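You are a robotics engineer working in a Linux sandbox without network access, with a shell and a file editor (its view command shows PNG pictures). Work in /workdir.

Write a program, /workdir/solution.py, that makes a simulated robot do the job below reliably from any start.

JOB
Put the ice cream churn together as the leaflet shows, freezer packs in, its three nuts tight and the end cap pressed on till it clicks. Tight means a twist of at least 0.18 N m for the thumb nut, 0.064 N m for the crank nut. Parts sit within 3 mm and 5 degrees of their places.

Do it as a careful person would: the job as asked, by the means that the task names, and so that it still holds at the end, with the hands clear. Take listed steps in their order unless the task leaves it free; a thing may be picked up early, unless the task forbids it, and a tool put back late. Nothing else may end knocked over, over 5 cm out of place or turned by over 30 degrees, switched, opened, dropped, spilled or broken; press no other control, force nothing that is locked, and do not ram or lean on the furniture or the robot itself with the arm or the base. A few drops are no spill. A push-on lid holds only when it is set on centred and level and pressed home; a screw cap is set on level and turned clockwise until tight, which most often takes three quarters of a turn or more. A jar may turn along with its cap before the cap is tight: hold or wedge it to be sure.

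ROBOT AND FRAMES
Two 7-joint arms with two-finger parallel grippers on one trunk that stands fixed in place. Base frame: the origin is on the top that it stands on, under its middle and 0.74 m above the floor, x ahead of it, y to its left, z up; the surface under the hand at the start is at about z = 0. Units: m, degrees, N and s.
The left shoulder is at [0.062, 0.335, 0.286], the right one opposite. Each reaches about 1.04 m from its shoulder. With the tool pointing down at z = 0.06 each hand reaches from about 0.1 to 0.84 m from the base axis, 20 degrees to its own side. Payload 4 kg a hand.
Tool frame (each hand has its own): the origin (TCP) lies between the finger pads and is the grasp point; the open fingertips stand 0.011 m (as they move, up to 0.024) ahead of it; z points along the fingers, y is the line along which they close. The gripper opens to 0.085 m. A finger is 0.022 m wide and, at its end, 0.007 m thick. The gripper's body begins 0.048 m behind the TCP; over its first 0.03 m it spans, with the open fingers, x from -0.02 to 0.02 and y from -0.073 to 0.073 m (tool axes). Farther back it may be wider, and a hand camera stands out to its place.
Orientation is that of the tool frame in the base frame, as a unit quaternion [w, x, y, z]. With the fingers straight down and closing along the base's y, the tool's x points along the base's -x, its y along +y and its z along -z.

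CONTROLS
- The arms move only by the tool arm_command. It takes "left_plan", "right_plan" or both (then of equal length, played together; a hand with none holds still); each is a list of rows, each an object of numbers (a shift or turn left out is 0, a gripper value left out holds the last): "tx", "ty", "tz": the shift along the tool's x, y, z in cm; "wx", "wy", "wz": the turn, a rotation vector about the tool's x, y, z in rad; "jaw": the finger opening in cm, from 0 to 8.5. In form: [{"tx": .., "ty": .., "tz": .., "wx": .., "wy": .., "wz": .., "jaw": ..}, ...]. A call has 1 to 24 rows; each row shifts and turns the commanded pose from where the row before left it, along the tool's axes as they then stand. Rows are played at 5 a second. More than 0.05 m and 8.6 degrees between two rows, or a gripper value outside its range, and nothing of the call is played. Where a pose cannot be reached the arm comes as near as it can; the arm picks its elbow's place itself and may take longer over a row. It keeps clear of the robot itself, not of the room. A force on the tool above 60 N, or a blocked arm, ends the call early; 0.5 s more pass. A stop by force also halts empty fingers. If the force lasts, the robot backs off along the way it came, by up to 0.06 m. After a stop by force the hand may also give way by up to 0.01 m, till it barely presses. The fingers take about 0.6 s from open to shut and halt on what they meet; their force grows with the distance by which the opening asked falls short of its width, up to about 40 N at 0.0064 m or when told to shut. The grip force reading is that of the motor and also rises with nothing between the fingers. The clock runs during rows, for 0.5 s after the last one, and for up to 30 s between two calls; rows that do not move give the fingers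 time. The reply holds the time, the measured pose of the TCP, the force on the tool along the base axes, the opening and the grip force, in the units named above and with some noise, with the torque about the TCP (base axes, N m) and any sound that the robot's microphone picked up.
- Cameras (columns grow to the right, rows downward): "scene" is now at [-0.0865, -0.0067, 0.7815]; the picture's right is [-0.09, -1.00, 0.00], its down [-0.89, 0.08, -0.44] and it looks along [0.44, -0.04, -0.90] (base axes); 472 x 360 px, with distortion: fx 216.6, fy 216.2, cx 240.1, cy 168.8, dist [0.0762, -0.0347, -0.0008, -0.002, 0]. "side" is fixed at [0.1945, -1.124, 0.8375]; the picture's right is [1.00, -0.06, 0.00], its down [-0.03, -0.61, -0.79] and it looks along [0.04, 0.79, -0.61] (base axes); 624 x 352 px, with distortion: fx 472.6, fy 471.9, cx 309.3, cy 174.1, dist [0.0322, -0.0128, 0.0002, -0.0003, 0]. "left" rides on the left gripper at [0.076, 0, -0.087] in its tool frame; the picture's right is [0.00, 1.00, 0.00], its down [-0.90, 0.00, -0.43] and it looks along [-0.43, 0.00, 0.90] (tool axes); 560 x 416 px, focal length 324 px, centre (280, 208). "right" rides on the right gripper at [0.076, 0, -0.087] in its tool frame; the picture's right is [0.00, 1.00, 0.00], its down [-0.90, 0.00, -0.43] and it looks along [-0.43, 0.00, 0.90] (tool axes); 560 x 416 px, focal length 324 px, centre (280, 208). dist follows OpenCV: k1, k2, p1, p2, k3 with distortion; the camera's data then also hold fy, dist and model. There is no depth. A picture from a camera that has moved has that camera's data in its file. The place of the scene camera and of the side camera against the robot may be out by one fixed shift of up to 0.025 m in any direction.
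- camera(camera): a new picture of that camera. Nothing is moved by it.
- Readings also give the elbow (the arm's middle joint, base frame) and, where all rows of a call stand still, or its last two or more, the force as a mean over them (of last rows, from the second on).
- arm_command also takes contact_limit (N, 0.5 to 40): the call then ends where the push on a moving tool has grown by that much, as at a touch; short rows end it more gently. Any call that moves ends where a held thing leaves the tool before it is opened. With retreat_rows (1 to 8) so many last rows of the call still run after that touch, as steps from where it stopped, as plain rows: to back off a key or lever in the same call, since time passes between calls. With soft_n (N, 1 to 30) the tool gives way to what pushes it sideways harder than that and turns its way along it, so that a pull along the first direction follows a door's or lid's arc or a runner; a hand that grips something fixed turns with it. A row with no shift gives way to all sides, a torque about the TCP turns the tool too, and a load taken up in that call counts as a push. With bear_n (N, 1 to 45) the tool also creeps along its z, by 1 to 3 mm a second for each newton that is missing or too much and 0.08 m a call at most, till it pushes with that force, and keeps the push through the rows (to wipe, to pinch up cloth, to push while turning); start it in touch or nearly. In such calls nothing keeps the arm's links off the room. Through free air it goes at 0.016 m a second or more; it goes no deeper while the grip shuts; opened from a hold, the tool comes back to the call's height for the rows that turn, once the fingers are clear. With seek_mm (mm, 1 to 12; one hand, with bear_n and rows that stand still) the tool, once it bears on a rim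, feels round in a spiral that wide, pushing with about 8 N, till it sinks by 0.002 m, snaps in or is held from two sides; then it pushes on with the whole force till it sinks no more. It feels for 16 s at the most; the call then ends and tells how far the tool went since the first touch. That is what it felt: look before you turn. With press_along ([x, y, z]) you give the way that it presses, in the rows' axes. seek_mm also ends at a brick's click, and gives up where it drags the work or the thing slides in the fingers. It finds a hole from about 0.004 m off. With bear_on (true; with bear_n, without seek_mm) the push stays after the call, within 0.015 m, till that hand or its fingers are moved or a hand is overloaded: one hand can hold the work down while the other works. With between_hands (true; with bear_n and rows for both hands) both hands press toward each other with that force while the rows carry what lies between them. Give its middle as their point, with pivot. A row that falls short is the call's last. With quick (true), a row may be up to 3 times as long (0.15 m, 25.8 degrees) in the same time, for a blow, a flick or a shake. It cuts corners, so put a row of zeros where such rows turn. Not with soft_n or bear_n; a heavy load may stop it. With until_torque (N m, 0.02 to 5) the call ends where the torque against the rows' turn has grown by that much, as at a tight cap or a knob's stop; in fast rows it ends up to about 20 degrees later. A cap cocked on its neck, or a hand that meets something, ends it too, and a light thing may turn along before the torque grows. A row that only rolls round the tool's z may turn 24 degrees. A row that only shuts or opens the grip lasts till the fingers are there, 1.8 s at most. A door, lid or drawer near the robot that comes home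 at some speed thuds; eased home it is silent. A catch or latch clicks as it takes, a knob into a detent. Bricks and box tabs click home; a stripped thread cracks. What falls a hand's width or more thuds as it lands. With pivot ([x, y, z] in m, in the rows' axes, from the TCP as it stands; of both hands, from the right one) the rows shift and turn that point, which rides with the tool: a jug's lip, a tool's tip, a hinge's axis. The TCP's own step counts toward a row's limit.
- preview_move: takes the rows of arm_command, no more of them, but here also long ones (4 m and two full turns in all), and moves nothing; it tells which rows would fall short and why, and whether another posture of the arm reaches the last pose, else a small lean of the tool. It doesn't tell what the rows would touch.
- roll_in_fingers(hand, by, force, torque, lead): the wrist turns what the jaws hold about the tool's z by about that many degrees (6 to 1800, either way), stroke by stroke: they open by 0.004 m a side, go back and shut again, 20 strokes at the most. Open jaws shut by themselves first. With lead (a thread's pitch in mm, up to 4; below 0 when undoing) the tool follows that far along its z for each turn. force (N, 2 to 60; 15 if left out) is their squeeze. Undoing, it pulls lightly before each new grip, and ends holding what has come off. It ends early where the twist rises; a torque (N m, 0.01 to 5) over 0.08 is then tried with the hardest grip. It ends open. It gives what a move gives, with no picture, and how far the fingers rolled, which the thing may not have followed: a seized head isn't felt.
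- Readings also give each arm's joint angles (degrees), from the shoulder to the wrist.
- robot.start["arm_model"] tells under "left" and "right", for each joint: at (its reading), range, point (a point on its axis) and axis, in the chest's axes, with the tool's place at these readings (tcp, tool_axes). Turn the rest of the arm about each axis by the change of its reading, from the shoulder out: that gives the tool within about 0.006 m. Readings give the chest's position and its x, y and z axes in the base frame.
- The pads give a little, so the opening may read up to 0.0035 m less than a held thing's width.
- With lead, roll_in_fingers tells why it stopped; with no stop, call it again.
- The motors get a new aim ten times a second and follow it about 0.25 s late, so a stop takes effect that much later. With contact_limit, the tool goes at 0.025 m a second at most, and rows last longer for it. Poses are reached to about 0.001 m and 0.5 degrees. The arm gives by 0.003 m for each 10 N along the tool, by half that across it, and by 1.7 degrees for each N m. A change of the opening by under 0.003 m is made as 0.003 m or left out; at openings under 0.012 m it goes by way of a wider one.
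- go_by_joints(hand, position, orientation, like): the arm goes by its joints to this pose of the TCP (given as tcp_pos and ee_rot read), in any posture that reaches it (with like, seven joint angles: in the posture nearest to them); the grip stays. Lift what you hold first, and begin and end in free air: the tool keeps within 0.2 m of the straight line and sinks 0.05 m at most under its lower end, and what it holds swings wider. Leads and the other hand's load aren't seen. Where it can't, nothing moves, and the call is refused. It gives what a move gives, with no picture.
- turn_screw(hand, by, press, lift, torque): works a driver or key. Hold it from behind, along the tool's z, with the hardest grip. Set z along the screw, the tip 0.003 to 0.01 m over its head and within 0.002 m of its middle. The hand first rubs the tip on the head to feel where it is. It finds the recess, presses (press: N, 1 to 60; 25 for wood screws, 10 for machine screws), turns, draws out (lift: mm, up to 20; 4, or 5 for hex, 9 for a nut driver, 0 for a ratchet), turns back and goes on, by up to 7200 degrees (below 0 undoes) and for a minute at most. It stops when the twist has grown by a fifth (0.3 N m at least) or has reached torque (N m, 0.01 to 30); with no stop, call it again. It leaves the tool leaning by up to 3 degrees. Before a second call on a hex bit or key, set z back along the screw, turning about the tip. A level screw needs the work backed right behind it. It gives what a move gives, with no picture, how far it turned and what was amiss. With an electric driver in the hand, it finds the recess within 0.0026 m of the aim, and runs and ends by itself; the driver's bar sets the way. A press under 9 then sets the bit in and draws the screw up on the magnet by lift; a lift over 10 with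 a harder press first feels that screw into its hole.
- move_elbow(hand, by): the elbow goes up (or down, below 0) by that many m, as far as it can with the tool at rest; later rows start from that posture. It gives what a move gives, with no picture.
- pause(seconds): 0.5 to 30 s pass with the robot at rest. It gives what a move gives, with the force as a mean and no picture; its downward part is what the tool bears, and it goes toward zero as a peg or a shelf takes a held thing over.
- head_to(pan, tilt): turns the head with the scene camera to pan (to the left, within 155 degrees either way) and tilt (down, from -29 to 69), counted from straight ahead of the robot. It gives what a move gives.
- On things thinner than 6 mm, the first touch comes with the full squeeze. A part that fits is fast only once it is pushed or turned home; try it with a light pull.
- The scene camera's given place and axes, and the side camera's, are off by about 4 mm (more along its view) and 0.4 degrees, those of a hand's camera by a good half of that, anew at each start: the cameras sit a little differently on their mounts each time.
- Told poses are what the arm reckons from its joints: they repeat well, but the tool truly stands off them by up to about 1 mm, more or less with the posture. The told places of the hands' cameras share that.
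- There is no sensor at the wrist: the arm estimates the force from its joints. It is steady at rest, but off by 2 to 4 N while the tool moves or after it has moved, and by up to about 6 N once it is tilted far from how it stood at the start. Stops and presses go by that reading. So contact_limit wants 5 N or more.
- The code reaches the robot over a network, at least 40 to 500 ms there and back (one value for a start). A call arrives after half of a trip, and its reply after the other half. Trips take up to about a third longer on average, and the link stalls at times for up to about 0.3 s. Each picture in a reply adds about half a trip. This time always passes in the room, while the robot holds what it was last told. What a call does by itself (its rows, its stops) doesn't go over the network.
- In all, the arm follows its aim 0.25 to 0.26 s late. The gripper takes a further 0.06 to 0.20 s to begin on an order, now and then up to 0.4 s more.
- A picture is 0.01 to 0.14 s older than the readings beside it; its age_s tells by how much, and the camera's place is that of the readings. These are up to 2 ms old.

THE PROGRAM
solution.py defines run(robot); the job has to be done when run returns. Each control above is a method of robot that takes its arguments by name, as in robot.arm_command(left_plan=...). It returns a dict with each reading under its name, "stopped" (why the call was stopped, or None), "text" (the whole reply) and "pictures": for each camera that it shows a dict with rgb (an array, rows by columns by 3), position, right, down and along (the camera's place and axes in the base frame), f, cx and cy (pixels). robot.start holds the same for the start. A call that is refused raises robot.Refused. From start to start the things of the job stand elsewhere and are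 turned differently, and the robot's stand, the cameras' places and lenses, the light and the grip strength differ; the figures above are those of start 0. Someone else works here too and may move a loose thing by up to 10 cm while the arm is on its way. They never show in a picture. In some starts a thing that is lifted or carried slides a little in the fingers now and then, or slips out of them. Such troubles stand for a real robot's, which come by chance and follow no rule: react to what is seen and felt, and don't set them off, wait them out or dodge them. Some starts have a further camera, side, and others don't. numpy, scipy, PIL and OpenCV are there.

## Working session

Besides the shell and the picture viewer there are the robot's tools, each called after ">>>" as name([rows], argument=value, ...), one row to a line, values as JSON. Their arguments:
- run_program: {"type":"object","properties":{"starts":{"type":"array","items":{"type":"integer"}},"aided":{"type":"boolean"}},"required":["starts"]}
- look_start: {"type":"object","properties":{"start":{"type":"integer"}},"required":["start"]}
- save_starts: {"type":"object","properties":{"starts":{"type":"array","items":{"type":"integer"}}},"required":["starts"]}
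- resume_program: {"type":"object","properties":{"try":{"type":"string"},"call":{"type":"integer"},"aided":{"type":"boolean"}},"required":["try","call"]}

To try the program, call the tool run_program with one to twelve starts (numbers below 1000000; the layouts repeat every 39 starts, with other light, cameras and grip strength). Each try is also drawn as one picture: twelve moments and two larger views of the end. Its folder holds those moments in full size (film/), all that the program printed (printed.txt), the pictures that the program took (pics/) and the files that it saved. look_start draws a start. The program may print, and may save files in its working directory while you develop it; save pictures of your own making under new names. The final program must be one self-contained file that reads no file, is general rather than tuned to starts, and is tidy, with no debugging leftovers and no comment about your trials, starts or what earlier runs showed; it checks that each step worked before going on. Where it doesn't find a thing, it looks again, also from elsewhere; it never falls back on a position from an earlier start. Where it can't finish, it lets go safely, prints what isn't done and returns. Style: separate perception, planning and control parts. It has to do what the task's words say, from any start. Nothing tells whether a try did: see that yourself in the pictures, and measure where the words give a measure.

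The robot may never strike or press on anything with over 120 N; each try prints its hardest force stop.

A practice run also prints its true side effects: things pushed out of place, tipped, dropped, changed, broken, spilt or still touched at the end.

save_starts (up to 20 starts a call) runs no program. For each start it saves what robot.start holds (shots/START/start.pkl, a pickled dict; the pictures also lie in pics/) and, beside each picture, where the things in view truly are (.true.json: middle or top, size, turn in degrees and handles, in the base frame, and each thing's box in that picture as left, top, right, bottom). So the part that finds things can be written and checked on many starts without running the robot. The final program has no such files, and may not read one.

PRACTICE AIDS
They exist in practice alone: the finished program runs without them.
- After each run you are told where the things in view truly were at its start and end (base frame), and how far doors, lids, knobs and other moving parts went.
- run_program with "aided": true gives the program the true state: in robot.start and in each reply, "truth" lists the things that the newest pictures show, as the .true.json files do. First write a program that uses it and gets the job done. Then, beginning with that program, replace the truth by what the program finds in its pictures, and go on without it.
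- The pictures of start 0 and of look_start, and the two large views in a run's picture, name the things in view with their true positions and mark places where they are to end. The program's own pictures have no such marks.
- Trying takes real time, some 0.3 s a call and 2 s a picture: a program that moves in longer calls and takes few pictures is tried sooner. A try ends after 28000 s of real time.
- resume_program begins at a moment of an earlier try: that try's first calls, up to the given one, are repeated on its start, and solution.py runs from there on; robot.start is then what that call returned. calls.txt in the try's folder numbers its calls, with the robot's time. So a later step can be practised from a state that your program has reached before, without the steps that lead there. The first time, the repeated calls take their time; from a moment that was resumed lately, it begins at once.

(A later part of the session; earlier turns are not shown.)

```bash
cd /workdir; cat src/60_grasp.py
```

```text
# ======================================================================================
# Planning: where to grip a part and how to bring it to its place
# ======================================================================================

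PITCHES = tuple(side * pitch for pitch in (0, 10, 20, 30, 38, 45, 52, 60, 75, 90, 105, 120, 128,
                                           135, 142, 150, 165, 180) for side in (1, -1))[1:-1]
STANDOFF = 0.07


@lru_cache(maxsize=None)
def grasp_pose(hold, azimuth, pitch):
    """The tool in a part's frame, set so that the pads' lowest corner is at the hold's depth.

    With a pitch beyond 90 degrees the hand comes from the part's lower end.
    """
    side, point = 1 if pitch >= 0 else -1, np.array(hold.point) * MM
    if abs(pitch) > 90:
        over = nudge(np.r_[0, 0, 0, np.pi * heading_vector(azimuth)])
        return shift(*point) @ over @ shift(*-point) @ grasp_pose(hold, azimuth, pitch - 180 * side)
    corner = shift(-side * 11 * MM, 0, fingertip(hold.width * MM))
    aside = -side * (11 - abs(pitch) * 19 / 90) * heading_vector(azimuth + 90)
    point = point + (aside - hold.depth * UP) * MM
    return shift(*point) @ pointing(azimuth + 90, pitch) @ inverse(corner)


def squared(thing):
    """A thing's pose, with the y of a round one made level."""
    if thing.kind.turns or tilt_of(thing.pose) < 1:
        return thing.pose
    return thing.pose @ turn("z", bearing(thing.pose[2, :2]))


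def crowding(room):
    return (max(0.012 - room, 0) / 0.004) ** 2


def cheapest(options):
    return min(filter(None, options), key=lambda option: option.cost, default=None)


@dataclass
class Pick:
    """A way for an arm to grip a part that lies at a pose or, without a hold, to push it."""

    arm: object
    hold: Hold
    pitch: float
    part: np.ndarray
    tool: np.ndarray
    opening: float = 0.0
    cost: float = 0.0

    @property
    def in_hand(self):
        return inverse(self.tool) @ self.part

    @property
    def final(self):
        return self.hold.slant is not None and abs(self.pitch) <= self.hold.slant

    @property
    def bite(self):
        """How far the pads reach past the point of the hold: downward, and along the fingers."""
        corners = np.array([(x * 11 * MM, 0, fingertip(self.hold.width * MM)) for x in (1, -1)])
        beyond = apply(self.tool, corners) - apply(self.part, np.array(self.hold.point) * MM)
        return np.array([-beyond[:, 2].min(), beyond[0] @ self.tool[:3, 2]])

    @property
    def standoff(self):
        return self.tool @ shift(z=-STANDOFF)


@dataclass
class Goals:
    """Poses to which a part may be brought from rise above; final if they are in the churn.

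    The hand has to be free to roll by each of the rolls there. Where the fingers would meet the
    table first, the part may be let fall by up to fall.
    """

    poses: list
    rise: float = 0.05
    final: bool = False
    rolls: tuple = (0,)
    fall: float = 0.0


@dataclass
class Transfer:
    """A pick of a thing and the pose, one of some goals, to which it brings the thing."""

    thing: Thing
    pick: Pick
    goals: Goals
    goal: np.ndarray
    cost: float


@dataclass
class Seat:
    """The place of a part on the one that carries it; heights are in mm above that place.

    The part meets the first thing at entry, is clear of the churn at clear and is let go at drop.
    yaws are the turns about z that fit, aside is how far the hand stands back to see the seat
    and twist is the torque to which a nut is tightened.
    """

    kind: Kind
    carrier: Kind
    offset: np.ndarray
    entry: float
    clear: float
    yaws: tuple = tuple(range(0, 360, 15))
    drop: float = 0.0
    aside: float = 0.0
    twist: float = 0.0
    parent: Thing = None
    arms: tuple = ()

    @property
    def pose(self):
        return self.parent.pose @ metres(self.offset)

    @property
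    def fastened(self):
        return bool(self.twist) or self.kind is CAP

    @property
    def goals(self):
        return Goals([self.pose @ shift(z=self.drop * MM) @ turn("z", yaw) for yaw in self.yaws],
                     (self.clear - self.drop) * MM, True,
                     (0, 45, -45, 90, -90) if self.twist else (0,))

    def nearest(self, pose):
        """The place of release that takes the least turn from a pose of the part."""
        goals = self.goals.poses
        if self.kind.turns:
            return max(goals, key=lambda goal: goal[:3, 0] @ pose[:3, 0])
        upright = swing(pose[:3, 2], goals[0][:3, 2]) @ pose
        return make_pose(upright[:3, :3], goals[0][:3, 3])

    def place(self, pose):
        """Where a part comes to rest that is let go in about a pose."""
        return self.nearest(pose) @ shift(z=-self.drop * MM)

    def height(self, pose):
        return pose[2, 3] - self.pose[2, 3]


class Planner:
    """Chooses arms, grasps and routes in a scene."""

    GOOD = 12

    def __init__(self, scene, arms):
        self.scene, self.arms, self.failures = scene, arms, []

    def other(self, arm):
        return self.arms[arm is self.arms[0]]

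    def avoid(self, arm, tool):
        """Make a pose that did not work dearer for an arm."""
        self.failures.append((arm, tool))

    def space(self, arm, focus=None, without=(), posture=None, extra=()):
        """What surrounds an arm, with the other one parked or in a given posture."""
        other = self.other(arm)
        hulls = other.hulls(other.parking_joints if posture is None else posture)
        fixtures = [*MAST, scattered(MAST[1]), arm.hulls()[0], *hulls[:3], *extra,
                    *(scattered(hull, 40) for hull in hulls[3:])]
        things = [thing for thing in self.scene.things if thing not in without]
        return Space(self.scene, things, fixtures, other.kinematics.shoulder, focus)

    def route(self, arm, target, least=0.0, most=Router.TOP):
        """A way for an arm that rises by least at both ends, and by most at its start."""
        space = self.space(arm, posture=self.other(arm).joints)
        router = Router(space, arm.kinematics, arm.opening, arm.burden)
        return router.route(arm.joints, target, least, most)

    def headroom(self, arm, height):
        """How far an arm can go straight up toward a height over where it is."""
        router = Router(self.space(arm), arm.kinematics, arm.opening, None)
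        column = router.rises(arm.joints)
        return min(column[-1][0] - column[0][0], height)

    def reach_cost(self, arm, space, poses):
        """The cost of an arm's postures along straight moves through poses, or None."""
        postures = [arm.kinematics.solve(pose) for pose in poses]
        if any(joints is None for joints in postures) or np.ptp(postures, axis=0).max() > 60:
            return None
        room = min(space.arm_room(arm.kinematics, joints) for joints in postures)
        if room < 0.008:
            return None
        travel = abs(postures[0] - arm.joints) @ [2, 1, 0, 1, 1, 1, 0.5] / 500
        failures = sum(who is arm and gap(tool, poses[0]) < 0.015
                       and np.trace(tool[:3, :3].T @ poses[0][:3, :3]) > 2.92
                       for who, tool in self.failures)
        strain = max(map(arm.kinematics.strain, postures))
        return 2 * strain + crowding(room / 3) + travel + 7 * failures if failures < 3 else None

    def picks(self, thing, arms, final):
        """The ways to grip a thing, cheapest first; with final, only those fit for assembly.

        Either end of the crank grip may serve as its top.
        """
        part, picks = squared(thing), []
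        own, ends, caught = apply(part, thing.kind.shape.fine), [part], self.scene.in_rack(thing)
        if thing.kind is GRIP:
            ends.append(centred(thing.kind.shape, part @ turn("y", 180), thing.middle))
        for arm, part in itertools.product(arms, ends):
            space = self.space(arm, apply(part, np.array(thing.kind.holds[0].point) * MM), [thing])
            for hold in thing.kind.holds:
                lever = part[:2, :3] @ (np.array(hold.point) * MM - thing.kind.shape.centre)
                sag = (thing.kind is PACK) * np.linalg.norm(lever) / 0.008
                is_round = not (thing.kind.turns or any(hold.point[:2]))
                for azimuth, pitch in itertools.product(hold.azimuths, PITCHES):
                    spin = (azimuth - 90) * is_round
                    spun = part @ turn("z", spin)
                    tool = spun @ grasp_pose(hold, azimuth - spin, pitch)
                    pick = Pick(arm, hold, pitch, spun, tool)
                    if (pick.final or not final) and self._make_room(pick, space, own, caught):
                        pick.cost += sag
                        picks.append(pick)
        return sorted(picks, key=lambda pick: pick.cost)

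    def _make_room(self, pick, space, own, caught):
        """Raise a pick clear of the floor and choose its opening; False if it cannot be made.

        A thing that is caught in a rack is pinched by what stands out of it.
        """
        hold, slope = pick.hold, 180 - tilt_of(pick.tool)
        if slope > 62 or abs(pick.tool[2, 1]) > 0.45:
            return False
        cost = self.reach_cost(pick.arm, space, [pick.tool, pick.standoff, raised(pick.tool, 0.06)])
        if cost is None:
            return False
        shut, wide = (hand_solid(round(hold.width + extra)) for extra in (0, 14))
        lift = max(1.2 * MM - min(space.floor_room(hand, pick.tool) for hand in (shut, wide)), 0)
        if caught:
            lift = max((RACK_TOP + 1.7) * MM - lowest(shut, pick.tool), lift)
        pick.tool = raised(pick.tool, lift)
        if (pick.bite / MM < ((-3.5, -3.5) if caught else (2, 0.5))).any():
            return False
        way = [pick.tool @ shift(z=-back) for back in (0, 0.02, 0.045, STANDOFF)]
        options = []
        for extra in (14, 8):
            opening = (hold.width + extra) * MM
            room = min(space.hand_room(pose, opening) for pose in [*way, raised(pick.tool, 0.04)])
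            options.append((crowding(room) + (extra < 10), room, opening))
            if room > 0.008:
                break
        crowd, room, pick.opening = min(options)
        lean = min(abs(pick.pitch), 90) / 12 + (slope / 40) ** 2
        pick.cost = cost + crowd + min(lift / (2.5 * MM), 3) + lean
        return room > 1.5 * MM and hand_solid(round(hold.width + 8)).distance(pick.tool, own) > 0

    def best_goal(self, arm, space, in_hand, width, goals):
        """The cheapest of the goals for a held part, as (cost, pose), or None."""
        options = []
        for index, goal in enumerate(goals.poses):
            tool = goal @ inverse(in_hand)
            if tilt_of(tool) > 115:
                cost = self.reach_cost(arm, space, [tool, raised(tool, goals.rise)])
                if cost is not None:
                    roll = abs(arm.kinematics.solve(tool)[6]) + max(goals.rolls)
                    flat_view = goals.final * max(120 - tilt_of(tool @ arm.camera.mount), 0)
                    options.append((cost + max(roll - 160, 0) / 10 + flat_view / 2, index, tool))
        best, opening = None, width + 7 * MM
        for cost, index, tool in sorted(options):
            if best and cost > best[0]:
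                break
            fall = max(0.5 * MM - space.floor_room(hand_solid(round(width / MM)), tool), 0)
            if fall > goals.fall:
                continue
            tool = raised(tool, fall)
            low = min(space.hand_room(tool @ turn("z", roll), opening) for roll in goals.rolls)
            high = min(space.hand_room(raised(tool, up), opening) for up in (0.008, 0.025, 0.05))
            cost += crowding(high) / 2 + fall / MM
            if min(low, high) > 1.2 * MM and (not best or cost < best[0]):
                best = cost, raised(goals.poses[index], fall)
        return best

    def _best_transfer(self, thing, picks, goals):
        focus = apply(goals.poses[0], np.array(thing.kind.holds[0].point) * MM)
        spaces = {arm: self.space(arm, focus, [thing]) for arm in self.arms}
        best = None
        for pick in picks:
            if best and pick.cost > best.cost - 1:
                break
            found = self.best_goal(pick.arm, spaces[pick.arm], pick.in_hand, pick.hold.width * MM,
                                   goals)
            if found and (not best or pick.cost + found[0] < best.cost):
                best = Transfer(thing, pick, goals, found[1], pick.cost + found[0])
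        return best

    def finishers(self, seat):
        """The arms that could fit a part into its seat."""
        hold = seat.kind.holds[0]
        focus = apply(seat.pose, np.array(hold.point) * MM)
        grasps = [inverse(grasp_pose(hold, hold.azimuths[0], pitch))
                  for pitch in PITCHES if abs(pitch) <= hold.slant]
        spaces = {arm: self.space(arm, focus) for arm in seat.arms or self.arms}
        return tuple(arm for arm, space in spaces.items() if any(
            self.best_goal(arm, space, grasp, hold.width * MM, seat.goals) for grasp in grasps))

    def direct(self, thing, seat):
        """The best transfer of a thing straight to its seat, or None."""
        return self._best_transfer(thing, self.picks(thing, seat.arms, True), seat.goals)

    def free_spots(self, thing, givers, takers):
        """Level places with room for a thing, in easy reach of a giving and of a taking arm."""
        scene, radius = self.scene, thing.kind.shape.radius
        points = self.space(self.arms[0], without=[thing]).points
        tree = cKDTree(points[points[:, 2] < 0.2, :2])
        spots = []
        for x, y in itertools.product(np.arange(0.13, 0.56, 0.02), np.arange(-0.7, 0.71, 0.02)):
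            spot = np.array([x, y, 0])
            room = tree.query(spot[:2])[0] - radius
            if room > 0.025 and scene.on_table(spot, radius + 0.05) and scene.is_level(
                    spot, radius + 0.015):
                strain = sum(min(max(abs(np.hypot(*(spot - arm.kinematics.shoulder)[:2]) - 0.46)
                                     - 0.16, 0) for arm in arms) for arms in (givers, takers))
                cost = 40 * max(0.09 - room, 0) + 2 * np.linalg.norm(spot - thing.middle)
                cost += not scene.on_table(spot, 0.14)
                spots.append((cost + 30 * strain, spot + scene.floor(spot) * UP))
        kept = []
        for _, spot in sorted(spots, key=lambda spot: spot[0]):
            if all(np.linalg.norm(spot - other) > 0.06 for other in kept):
                kept.append(spot)
        return kept[:14]

    @staticmethod
    def goals_at(kind, spot, rest, yaws=range(0, 360, 20), fall=6 * MM):
        """The poses of a part that rests on a spot; a symmetric one may lie either side up."""
        rests = [rest] + [rest @ turn("z", 180)] * bool(kind.turns != 1 and tilt_of(rest) > 1)
        poses = [centred(kind.shape, turn("z", yaw) @ rest, spot) for rest in rests for yaw in yaws]
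        return Goals([set_on(kind.shape, pose, spot[2]) for pose in poses], fall=fall)

    def _afterwards(self, transfer, plan, seat):
        """What a plan gives for a thing once it has been transferred."""
        thing = transfer.thing
        before, thing.pose = thing.pose, self.scene.settle(thing.kind.shape, transfer.goal)
        onward = plan(thing, seat)
        thing.pose = before
        return onward

    def stand_up(self, thing, seat):
        """A transfer to a spot on the table from which a thing can go to its seat, or None."""
        picks = [pick for pick in self.picks(thing, self.arms, False) if abs(pick.pitch) < 65]
        if not picks or thing.kind is SHAFT:
            return None
        options = []
        for spot in self.free_spots(thing, {pick.arm for pick in picks}, seat.arms):
            transfer = self._best_transfer(thing, picks, self.goals_at(thing.kind, spot, np.eye(4)))
            if transfer and (onward := self._afterwards(transfer, self.direct, seat)):
                transfer.cost += onward.cost
                options.append(transfer)
                if len(options) > 2 or transfer.cost < picks[0].cost + 7:
                    break
        return cheapest(options)

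    def lay_down(self, thing, seat):
        """A transfer that lays a thing where it can be taken up better, or None."""
        picks = self.picks(thing, self.arms, False)
        if not picks:
            return None
        rest, axis = ON_END, thing.pose[:3, 2]
        if abs(axis[2]) < 0.98:
            rest = swing(axis, unit(axis * [1, 1, 0])) @ make_pose(squared(thing)[:3, :3], 0)
        plan = self.direct if thing.kind is SHAFT else self.stand_up
        for spot in self.free_spots(thing, {pick.arm for pick in picks}, self.arms)[:5]:
            options = [self._best_transfer(thing, picks, self.goals_at(
                thing.kind, spot, rest, (yaw, yaw + 20, yaw + 40))) for yaw in range(0, 360, 60)]
            for transfer in sorted(filter(None, options), key=lambda option: option.cost):
                if self._afterwards(transfer, plan, seat):
                    return transfer
        return None

    def slides(self, thing):
        """Shifts along the table that are open to a thing, toward most room and broadside first."""
        solid, body = part_solid(thing.kind), apply(thing.pose, thing.kind.shape.coarse)
        points = self.space(self.arms[0], thing.middle, [thing]).points
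        tree, column = cKDTree(points), thing.middle + np.outer((0.02, 0.06, 0.11), UP)

        def overlap(slide):
            return max(-solid.distance(shift(*slide) @ thing.pose, points),
                       (self.scene.floor(body + slide) - body[:, 2]).max(), 0)

        options, allowed = [], overlap(np.zeros(3)) + 1.5 * MM
        for way in map(heading_vector, range(0, 360, 15)):
            free = itertools.takewhile(
                lambda slide: overlap(slide) < allowed and self.scene.on_table(
                    thing.middle + slide, 0.03), np.outer(np.arange(5, 61, 5) * MM, way))
            for slide in list(free)[3::4]:
                room = np.minimum(tree.query(column + slide)[0], 0.09).sum()
                options.append((np.ptp(body @ way) / 2 - room, slide))
        return [slide for _, slide in sorted(options, key=lambda option: option[0])]

    def pusher(self, arm, thing, slide):
        """The cheapest way for an arm to set its shut fingers behind a thing that is to slide."""
        space, shut, way = self.space(arm, thing.middle, [thing]), hand_solid(0), unit(slide)
        own, picks = apply(thing.pose, thing.kind.shape.coarse), []
        centre = apply(thing.pose, thing.kind.shape.centre)
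        for heading, pitch in itertools.product(range(0, 360, 30), (0, 20, -20, 40, -40)):
            tool = shift(*centre) @ pointing(bearing(way) + heading, pitch) @ shift(z=-fingertip(0))
            while shut.distance(tool, own) < 5 * MM:
                tool = shift(*-2 * MM * way) @ tool
            path = [shift(*share * slide) @ tool for share in np.linspace(0, 1, 5)]
            lift = max(2 * MM - min(space.floor_room(shut, pose) for pose in path), 0)
            path = [raised(pose, lift) @ shift(z=-back)
                    for back in (0, 0.03, STANDOFF) for pose in path]
            cost = self.reach_cost(arm, space, path[::2])
            room = cost is not None and min(space.hand_room(pose, 0) for pose in path)
            if room > 2 * MM and centre[2] + lift < own[:, 2].max() - 2 * MM:
                cost += crowding(room) + abs(pitch) / 12 - tool[:3, 0] @ way
                picks.append(Pick(arm, None, pitch, thing.pose, path[0], cost=cost))
        return cheapest(picks)

    def push(self, thing):
        """A transfer that pushes a thing out of a tight spot or off its edge, or None."""
        for slide in self.slides(thing)[:24]:
            if pick := cheapest(self.pusher(arm, thing, slide) for arm in self.arms):
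                goal = shift(*slide) @ thing.pose
                return Transfer(thing, pick, Goals([goal]), goal, pick.cost)
        return None

    def _choose(self, things, seat):
        direct = cheapest(self.direct(thing, seat) for thing in things)
        if direct and direct.cost < self.GOOD:
            return direct
        return (cheapest([direct, *(self.stand_up(thing, seat) for thing in things)])
                or cheapest(self.lay_down(thing, seat) for thing in things))

    def _has_routes(self, transfer):
        """Whether the arm can get to all ends of a transfer; one that is shut in is avoided."""
        pick, arm = transfer.pick, transfer.pick.arm
        empty = Router(self.space(arm), arm.kinematics, pick.opening, None)
        laden = Router(self.space(arm, without=[transfer.thing]), arm.kinematics,
                       pick.hold.width * MM, (transfer.thing.kind, pick.in_hand))
        goal = transfer.goal @ inverse(pick.in_hand)
        for router, tool, start in ((empty, pick.tool, pick.standoff),
                                    (laden, pick.tool, pick.tool),
                                    (laden, goal, raised(goal, transfer.goals.rise))):
            joints = arm.kinematics.solve(start)
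            if joints is None or not router.climb(router.rises(joints), 0.002):
                self.avoid(arm, tool)
                return False
        return True

    def transfer(self, things, seat):
        """The next move for one of some things: to the seat or else to a better spot; or None."""
        for _ in range(8):
            transfer = self._choose(things, seat)
            if transfer is None:
                break
            if self._has_routes(transfer):
                return transfer
        return cheapest(map(self.push, things))

    def spot_for_load(self, arm):
        """A pose on the table in which an arm can leave what it holds, or None."""
        load = arm.load
        thing = Thing(load.thing.kind, arm.part)
        rests = [np.eye(4)] * (thing.kind is not SHAFT) + [ON_SIDE, ON_END, ON_SIDE.T, ON_END.T]
        as_held = make_pose((OVER @ load.in_hand)[:3, :3], 0)
        ways = [*itertools.product((2 * MM, 7 * MM, 20 * MM), rests), (20 * MM, as_held)]
        for (fall, rest), spot in itertools.product(ways, self.free_spots(thing, [arm], [arm])[:6]):
            goals = self.goals_at(thing.kind, spot, rest, fall=fall)
            if found := self.best_goal(arm, self.space(arm, spot), load.in_hand,
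                                       load.hold.width * MM, goals):
                return found[1]
        return None

    def steadying(self, turner, crank):
        """How the other arm can hold the grip of a crank at a pose while one arm turns its nut."""
        holder, hold = self.other(turner), GRIP.holds[0]
        heading = bearing(crank[:3, 3] - turner.kinematics.shoulder)
        turning = shift(*crank[:3, 3] + 0.035 * UP) @ pointing(heading)
        strain = self.reach_cost(turner, self.space(turner), [turning, raised(turning, 0.08)])
        if strain is None:
            return None
        posture = turner.kinematics.solve(turning)
        hand = thinned(np.concatenate([scattered(hull, 60) for hull in hand_hulls(0.04)]), 0.015)
        swept = np.concatenate([apply(turning @ turn("z", roll), hand)
                                for roll in range(0, 360, 12)])
        grip = crank @ metres(CRANK_PIN @ shift(z=8))
        space = self.space(holder, grip[:3, 3], self.scene.all_of(CRANK, GRIP), posture,
                           [thinned(np.r_[swept, swept + 0.03 * UP], 0.008)])
        picks = []
        for offset, slope, side in itertools.product(range(-45, 46, 15), (55, 65, 75, 85), (1, -1)):
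            tool = grip @ grasp_pose(hold, offset + 90 * side, slope * side)
            pick = Pick(holder, hold, slope * side, grip, tool, (hold.width + 14) * MM)
            way = [tool, pick.standoff, raised(pick.standoff, 0.06)]
            cost = self.reach_cost(holder, space, way)
            room = cost is not None and min(space.hand_room(pose, pick.opening) for pose in way[:2])
            if room > 0.008:
                pick.cost = strain + cost + crowding(room / 2) + (offset / 30) ** 2
                picks.append(pick)
        return cheapest(picks)

    def crank_costs(self, hub, yaws):
        """For turns of a crank about its hub, the cost of holding it while its nut is tightened."""
        holds = [cheapest(self.steadying(arm, hub @ turn("z", yaw)) for arm in self.arms)
                 for yaw in yaws]
        return {yaw: hold.cost if hold else np.inf for yaw, hold in zip(yaws, holds)}
```

```bash
cd /workdir; cat src/55_space.py src/70_arm.py
```

```text
# ======================================================================================
# Planning: room for a hand, its load and its arm
# ======================================================================================

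class Solid:
    """A union of convex bodies whose distance from points can be told."""

    FAR = 0.03

    def __init__(self, hulls):
        planes = [np.unique(ConvexHull(hull).equations.round(5), axis=0) for hull in hulls]
        self.starts = np.cumsum([0] + [len(group) for group in planes[:-1]])
        self.planes = np.concatenate(planes).astype(np.float32)
        self.corners = np.concatenate(hulls)
        self.low, self.high = self.corners.min(0) - self.FAR, self.corners.max(0) + self.FAR

    def distance(self, pose, points):
        local = apply(inverse(pose), points).astype(np.float32)
        local = local[((local > self.low) & (local < self.high)).all(1)]
        heights = self.planes[:, :3] @ local.T + self.planes[:, 3:]
        return float(np.maximum.reduceat(heights, self.starts).min(initial=self.FAR))


@lru_cache(maxsize=None)
def hand_solid(millimetres):
    return Solid(hand_hulls(millimetres * MM))


@lru_cache(maxsize=None)
def part_solid(kind):
    return Solid([kind.shape.corners])


def scattered(hull, count=400):
    """Points on the surface of a convex body."""
    faces = hull[ConvexHull(hull).simplices]
    weights = np.random.default_rng(0).dirichlet((1, 1, 1), count)
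    return np.r_[hull, np.einsum("nk,nkj->nj", weights, faces[np.arange(count) % len(faces)])]


class Space:
    """The things round an arm as points, dense near a focus, and the floor under them.

    The robot keeps a gripper at least BERTH away from the other arm's shoulder.
    """

    BERTH = 0.135

    def __init__(self, scene, things, fixtures, shoulder, focus=None):
        self.scene, self.wall, self.shoulder = scene, scene.wall, shoulder
        cloths = [scattered(hull) for hull in scene.clutter]
        for dent in scene.dents:
            cloths = [cloth[np.hypot(*(cloth - dent).T[:2]) > 0.06] for cloth in cloths]
        groups = [*fixtures, *cloths]
        for thing in things:
            groups.append(apply(thing.pose, thing.kind.shape.coarse))
            if focus is not None:
                fine = apply(thing.pose, thing.kind.shape.fine)
                groups.append(fine[np.linalg.norm(fine - focus, axis=1) < 0.09])
        points = np.concatenate(groups)
        self.points = points[points[:, 2] > (BOARD + 1) * MM]
        self.tall = self.points[self.points[:, 2] > 0.2]
        if focus is not None:
            self.points = self.points[np.linalg.norm(self.points - focus, axis=1) < 0.5]

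    def floor_room(self, solid, pose):
        corners = apply(pose, solid.corners)
        corners = corners[corners[:, 2] < corners[:, 2].min() + BOARD * MM]
        around = 3 * MM * np.array([(1, 0, 0), (-1, 0, 0), (0, 1, 0), (0, -1, 0)])
        return (corners[:, 2] - self.scene.floor(corners + around[:, None])).min()

    def wall_room(self, solid, pose):
        return self.wall - (solid.corners @ pose[0, :3]).max() - pose[0, 3]

    def hand_room(self, tool, opening):
        hand = hand_solid(round(opening / MM))
        berth = np.linalg.norm(apply(tool, -0.06 * UP) - self.shoulder) - self.BERTH
        return min(hand.distance(tool, self.points), self.wall_room(hand, tool), berth)

    def arm_room(self, kinematics, joints):
        """Distance of the upper arm's outer part and of the forearm from the tall things."""
        elbow, wrist, _ = kinematics.forward(joints)
        rooms = []
        for a, b in ((0.6 * kinematics.shoulder + 0.4 * elbow, elbow), (elbow, wrist)):
            along = np.clip((self.tall - a) @ (b - a) / ((b - a) @ (b - a)), 0, 1)
            rooms.append(np.linalg.norm(self.tall - a - along[:, None] * (b - a), axis=1).min())
        return min(*rooms, self.wall - max(wrist[0], elbow[0])) - LINK_RADIUS

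    def room(self, kinematics, joints, opening, load):
        """The least room of the hand, the arm and a load (kind, pose in the tool frame)."""
        tool = kinematics.forward(joints)[2]
        rooms = [self.hand_room(tool, opening), 4 * self.arm_room(kinematics, joints),
                 self.floor_room(hand_solid(round(opening / MM)), tool)]
        if load:
            solid, pose = part_solid(load[0]), tool @ load[1]
            rooms += [solid.distance(pose, self.points), self.floor_room(solid, pose),
                      self.wall_room(solid, pose)]
        return min(rooms)

    def passable(self, kinematics, path, opening, load, room):
        """Whether a path keeps some room; with none asked for, it may lead out of a tight spot."""
        need = room or -np.inf
        for joints in path:
            here = self.room(kinematics, joints, opening, load)
            if here < need:
                return False
            need = room or min(max(need, here - 1.5 * MM), 2 * MM)
        return True


def joint_path(start, end):
    turns = abs(end - start)
    return np.linspace(start, end, int(turns[:6].max() / 3 + turns[6] / 12) + 2)


def hops(kinematics, start, end):
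    """A move of the joints, cut up so that the tool keeps near a straight line in each piece."""
    path = np.array([kinematics.forward(joints)[2][:3, 3] for joints in np.linspace(start, end, 9)])
    line = np.linspace(path[0], path[-1], 9)
    if np.linalg.norm(path - line, axis=1).max() < 0.13 and \
            path[:, 2].min() > line[:, 2].min() - 0.035:
        return [end]
    middle = (start + end) / 2
    return hops(kinematics, start, middle) + hops(kinematics, middle, end)


class Router:
    """Finds ways for an arm: straight up, across by the joints and straight down again."""

    TOP = 0.5

    def __init__(self, space, kinematics, opening, load):
        self.space, self.kinematics, self.opening, self.load = space, kinematics, opening, load

    def is_free(self, a, b, room):
        return self.space.passable(self.kinematics, joint_path(a, b), self.opening, self.load, room)

    def rises(self, joints, least=0.0, most=TOP):
        """Postures on the hand's way straight up, as (height, joints), between two rises."""
        tool = self.kinematics.forward(joints)[2]
        room = min(self.space.hand_room(tool, self.opening), 0.003) - 0.002
        found = [(tool[2, 3], joints)]
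        for rise in np.arange(0.03, min(self.TOP - tool[2, 3], most), 0.03):
            above = self.kinematics.solve(raised(tool, rise), found[-1][1])
            if above is None or abs(above - found[-1][1]).max() > 60 or self.space.hand_room(
                    raised(tool, rise), self.opening) < room:
                break
            found.append((tool[2, 3] + rise, above))
        return found[min(round(least / 0.03), len(found) - 1):]

    def across(self, starts, ends, room):
        """The lowest free move between two columns of postures, or None."""
        tried = set()
        for height in sorted(height for height, _ in starts + ends):
            pair = tuple(max(sum(z <= height for z, _ in column) - 1, 0)
                         for column in (starts, ends))
            stops = [starts[pair[0]][1], ends[pair[1]][1]]
            if pair not in tried and self.is_free(*stops, room):
                return stops
            tried.add(pair)
        return None

    def climb(self, column, room):
        """A free move from a column of postures to one high above the table, or None."""
        foot = self.kinematics.shoulder * [1, 1, 0]
        angle = bearing(self.kinematics.forward(column[0][1])[2][:3, 3] - foot)
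        for (_, low), aside, reach in itertools.product(column, (0, 30, -30), (0.33, 0.45)):
            place = foot + reach * heading_vector(angle + aside) + 0.42 * UP
            high = self.kinematics.solve(shift(*place) @ pointing(angle + aside))
            if high is not None and self.is_free(low, high := np.r_[high[:6], low[6]], room):
                return [low, high]
        return None

    def route(self, joints, target, least, most):
        """The posture to rise to and those to swing through toward a target, or None.

        A small load that only goes a short way needs less room, and so stays nearer the table.
        """
        end = self.kinematics.solve(target)
        if end is None or self.space.hand_room(target, self.opening) < 0:
            return None
        starts, ends = self.rises(joints, least, most), self.rises(end, least)
        nimble = self.load is not None and self.load[0].shape.radius < 0.03 and gap(
            self.kinematics.forward(joints)[2], target) < 0.25
        for room in (0.02, 0.008, 0.002, 0)[int(nimble):]:
            stops = self.across(starts, ends, room)
            if not stops and (out := self.climb(starts, room)) and (back := self.climb(ends, room)):
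                stops = out + back[::-1] if self.is_free(out[1], back[1], room) else None
            if stops:
                return stops[0], [hop for a, b in zip(stops, stops[1:])
                                  for hop in hops(self.kinematics, a, b)]
        return None


# ======================================================================================
# Control: moves of one arm
# ======================================================================================

class Trouble(Exception):
    """A step did not go as planned."""


class Refusal(Trouble):
    """The robot did not take a move on."""


class Failure(Exception):
    """A step went wrong in a way that another try would not mend."""


def poses_between(start, target, pace):
    """Even steps from one pose to another."""
    angle = np.degrees(np.linalg.norm(step_of(inverse(start) @ target)[3:]))
    count = int(max(gap(start, target) / pace, angle / 8)) + 1
    return [blend(start, target, (index + 1) / count) for index in range(count)]


def row_of(start, target):
    step = step_of(inverse(start) @ target) * [100, 100, 100, 1, 1, 1]
    return dict(zip(("tx", "ty", "tz", "wx", "wy", "wz"), step.tolist()))


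@dataclass
class Load:
    """A thing in a hand, with its pose in the tool frame."""

    thing: Thing
    hold: Hold
    in_hand: np.ndarray


class Arm:
    """An arm with its hand and its camera."""

    GIVE = 0.3 * MM

    def __init__(self, robot, side):
        self.robot, self.side, self.readings = robot, side, robot.start
        self.sign = 1 if side == "left" else -1
        self.kinematics = Kinematics(robot.start["arm_model"][side], robot.start["chest position"])
        self.camera = HandCamera(robot.start["pictures"][side], self.pose, self.opening)
        self.parking = shift(0.24, 0.66 * self.sign, 0.38) @ pointing(62 * self.sign)
        self.parking_joints = self.kinematics.solve(self.parking)
        self.load, self.lost, self.heard_click = None, None, False

    @property
    def pose(self):
        w, x, y, z = self.readings[self.side + "_ee_rot"]
        return make_pose(Rotation.from_quat([x, y, z, w]).as_matrix(),
                         self.readings[self.side + "_tcp_pos"])

    @property
    def joints(self):
        return np.array(self.readings[self.side + "_joint angles"])

    @property
    def opening(self):
        return self.readings[self.side + "_width"]

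    @property
    def burden(self):
        return self.load and (self.load.thing.kind, self.load.in_hand)

    @property
    def part(self):
        """The pose of the part in the hand."""
        return self.pose @ self.load.in_hand

    def hulls(self, joints=None):
        return self.kinematics.hulls(self.joints if joints is None else joints, self.opening)

    def look(self):
        reply = self.robot.camera(camera=self.side)
        self.listen(reply)
        return self.camera.view(reply["pictures"][self.side], self.opening)

    def listen(self, reply):
        self.heard_click |= any(sound in reply.get("text", "") for sound in ("snap", "click"))

    def call(self, control, **arguments):
        """Use a control of the robot and keep its readings; returns why it stopped, or None."""
        try:
            self.readings = control(**arguments)
        except self.robot.Refused as refusal:
            raise Refusal(f"the {self.side} arm refused a move: {refusal}") from refusal
        self.listen(self.readings)
        stopped = self.readings["stopped"]
        if self.load and ("left the tool" in (stopped or "")
                          or self.opening < (self.load.hold.width - 3.2) * MM):
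            self.load.thing.pose = self.part
            self.lost, self.load = self.load.thing, None
            raise Trouble(f"the {self.lost.kind.name} slipped out of the fingers")
        return stopped

    def play(self, rows, **options):
        """Play rows of any number; returns why they were stopped, or None."""
        for first in range(0, len(rows), 24):
            plan = {self.side + "_plan": rows[first:first + 24]}
            if stopped := self.call(self.robot.arm_command, **plan, **options):
                return stopped
        return None

    def _line(self, target, pace):
        """Rows for a straight move that eases into its end."""
        poses = [self.pose, *poses_between(self.pose, target, pace)]
        if gap(*poses[-2:]) > 0.012:
            poses[-1:] = [blend(*poses[-2:], share) for share in (0.6, 0.9, 1)]
        return [row_of(a, b) for a, b in zip(poses, poses[1:])]

    def glide(self, target, jaw=None):
        """Move on a straight line through free air."""
        rows = self._line(target, 0.03)
        if jaw is not None:
            rows[0]["jaw"] = jaw * 100
        if stopped := self.play(rows):
            raise Trouble(f"the {self.side} arm was stopped: {stopped}")

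    def feel(self, target, pace=0.005):
        """Move gently toward a pose; returns whether something was touched."""
        return bool(self.play(self._line(target, pace), contact_limit=7))

    def set_jaw(self, opening):
        self.play([{"jaw": float(np.clip(opening * 100, 0, 8.5))}])

    def follow(self, path):
        """Lead the tool through poses, as far as the preview allows; returns why it stopped."""
        poses = [self.pose]
        for pose in path:
            poses += poses_between(poses[-1], pose, 0.03)
        rows = [row_of(a, b) for a, b in zip(poses, poses[1:])]
        for first in range(0, len(rows), 24):
            piece = rows[first:first + 24]
            if "fall short" in self.robot.preview_move(**{self.side + "_plan": piece})["text"]:
                raise Refusal(f"the {self.side} arm cannot follow its way")
            if stopped := self.play(piece):
                return stopped
        return None

    def swing_to(self, joints):
        """Move by the joints to a posture, or else lead the tool along the same curve."""
        path = [self.kinematics.forward(step)[2] for step in joint_path(self.joints, joints)[1:]]
        x, y, z, w = Rotation.from_matrix(path[-1][:3, :3]).as_quat().tolist()
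        try:
            stopped = self.call(self.robot.go_by_joints, hand=self.side, like=joints.tolist(),
                                position=path[-1][:3, 3].tolist(), orientation=[w, x, y, z])
        except Refusal:
            stopped = self.follow(path)
        if stopped or gap(self.pose, path[-1]) > 0.02:
            raise Trouble(f"the {self.side} arm was stopped: {stopped or 'it fell short'}")

    def press(self, force, rows=None, **options):
        """Push straight down with a force, and take most of it off again."""
        down = (-self.pose[2, :3]).tolist()
        self.play(rows or [{"tz": 0}] * 10, bear_n=force, press_along=down, **options)
        self.play(self._line(raised(self.pose, 0.8 * self.GIVE * force), 0.003))

    def rock(self, force):
        """Push the part in the hand down while leaning it a little to all sides."""
        rows = [{axis: sign * 0.025} for axis in ("wy", "wx", "wy")
                for sign in (1, 1, -1, -1, -1, -1, 1, 1)]
        self.press(force, rows, pivot=self.load.in_hand[:3, 3].tolist())

    def twist_on(self):
        """Turn the nut in the hand back and then half a turn on, under a light push."""
        step = -0.14 * self.load.in_hand[:3, 2]
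        rows = [dict(zip(("wx", "wy", "wz"), (sign * step).tolist()))
                for sign in [-1] * 11 + [1] * 22]
        self.press(5, rows, pivot=self.load.in_hand[:3, 3].tolist())

    def roll(self, degrees, torque):
        """Turn a nut between the fingers; returns the degrees and whether it got that tight."""
        stopped = self.call(self.robot.roll_in_fingers, hand=self.side, by=degrees, force=15,
                            torque=torque, lead=float(np.sign(degrees) * THREAD / MM))
        rolled = np.copysign(self.readings.get("fingers rolled", degrees), degrees)
        return rolled, "torque asked for" in (stopped or "")
```

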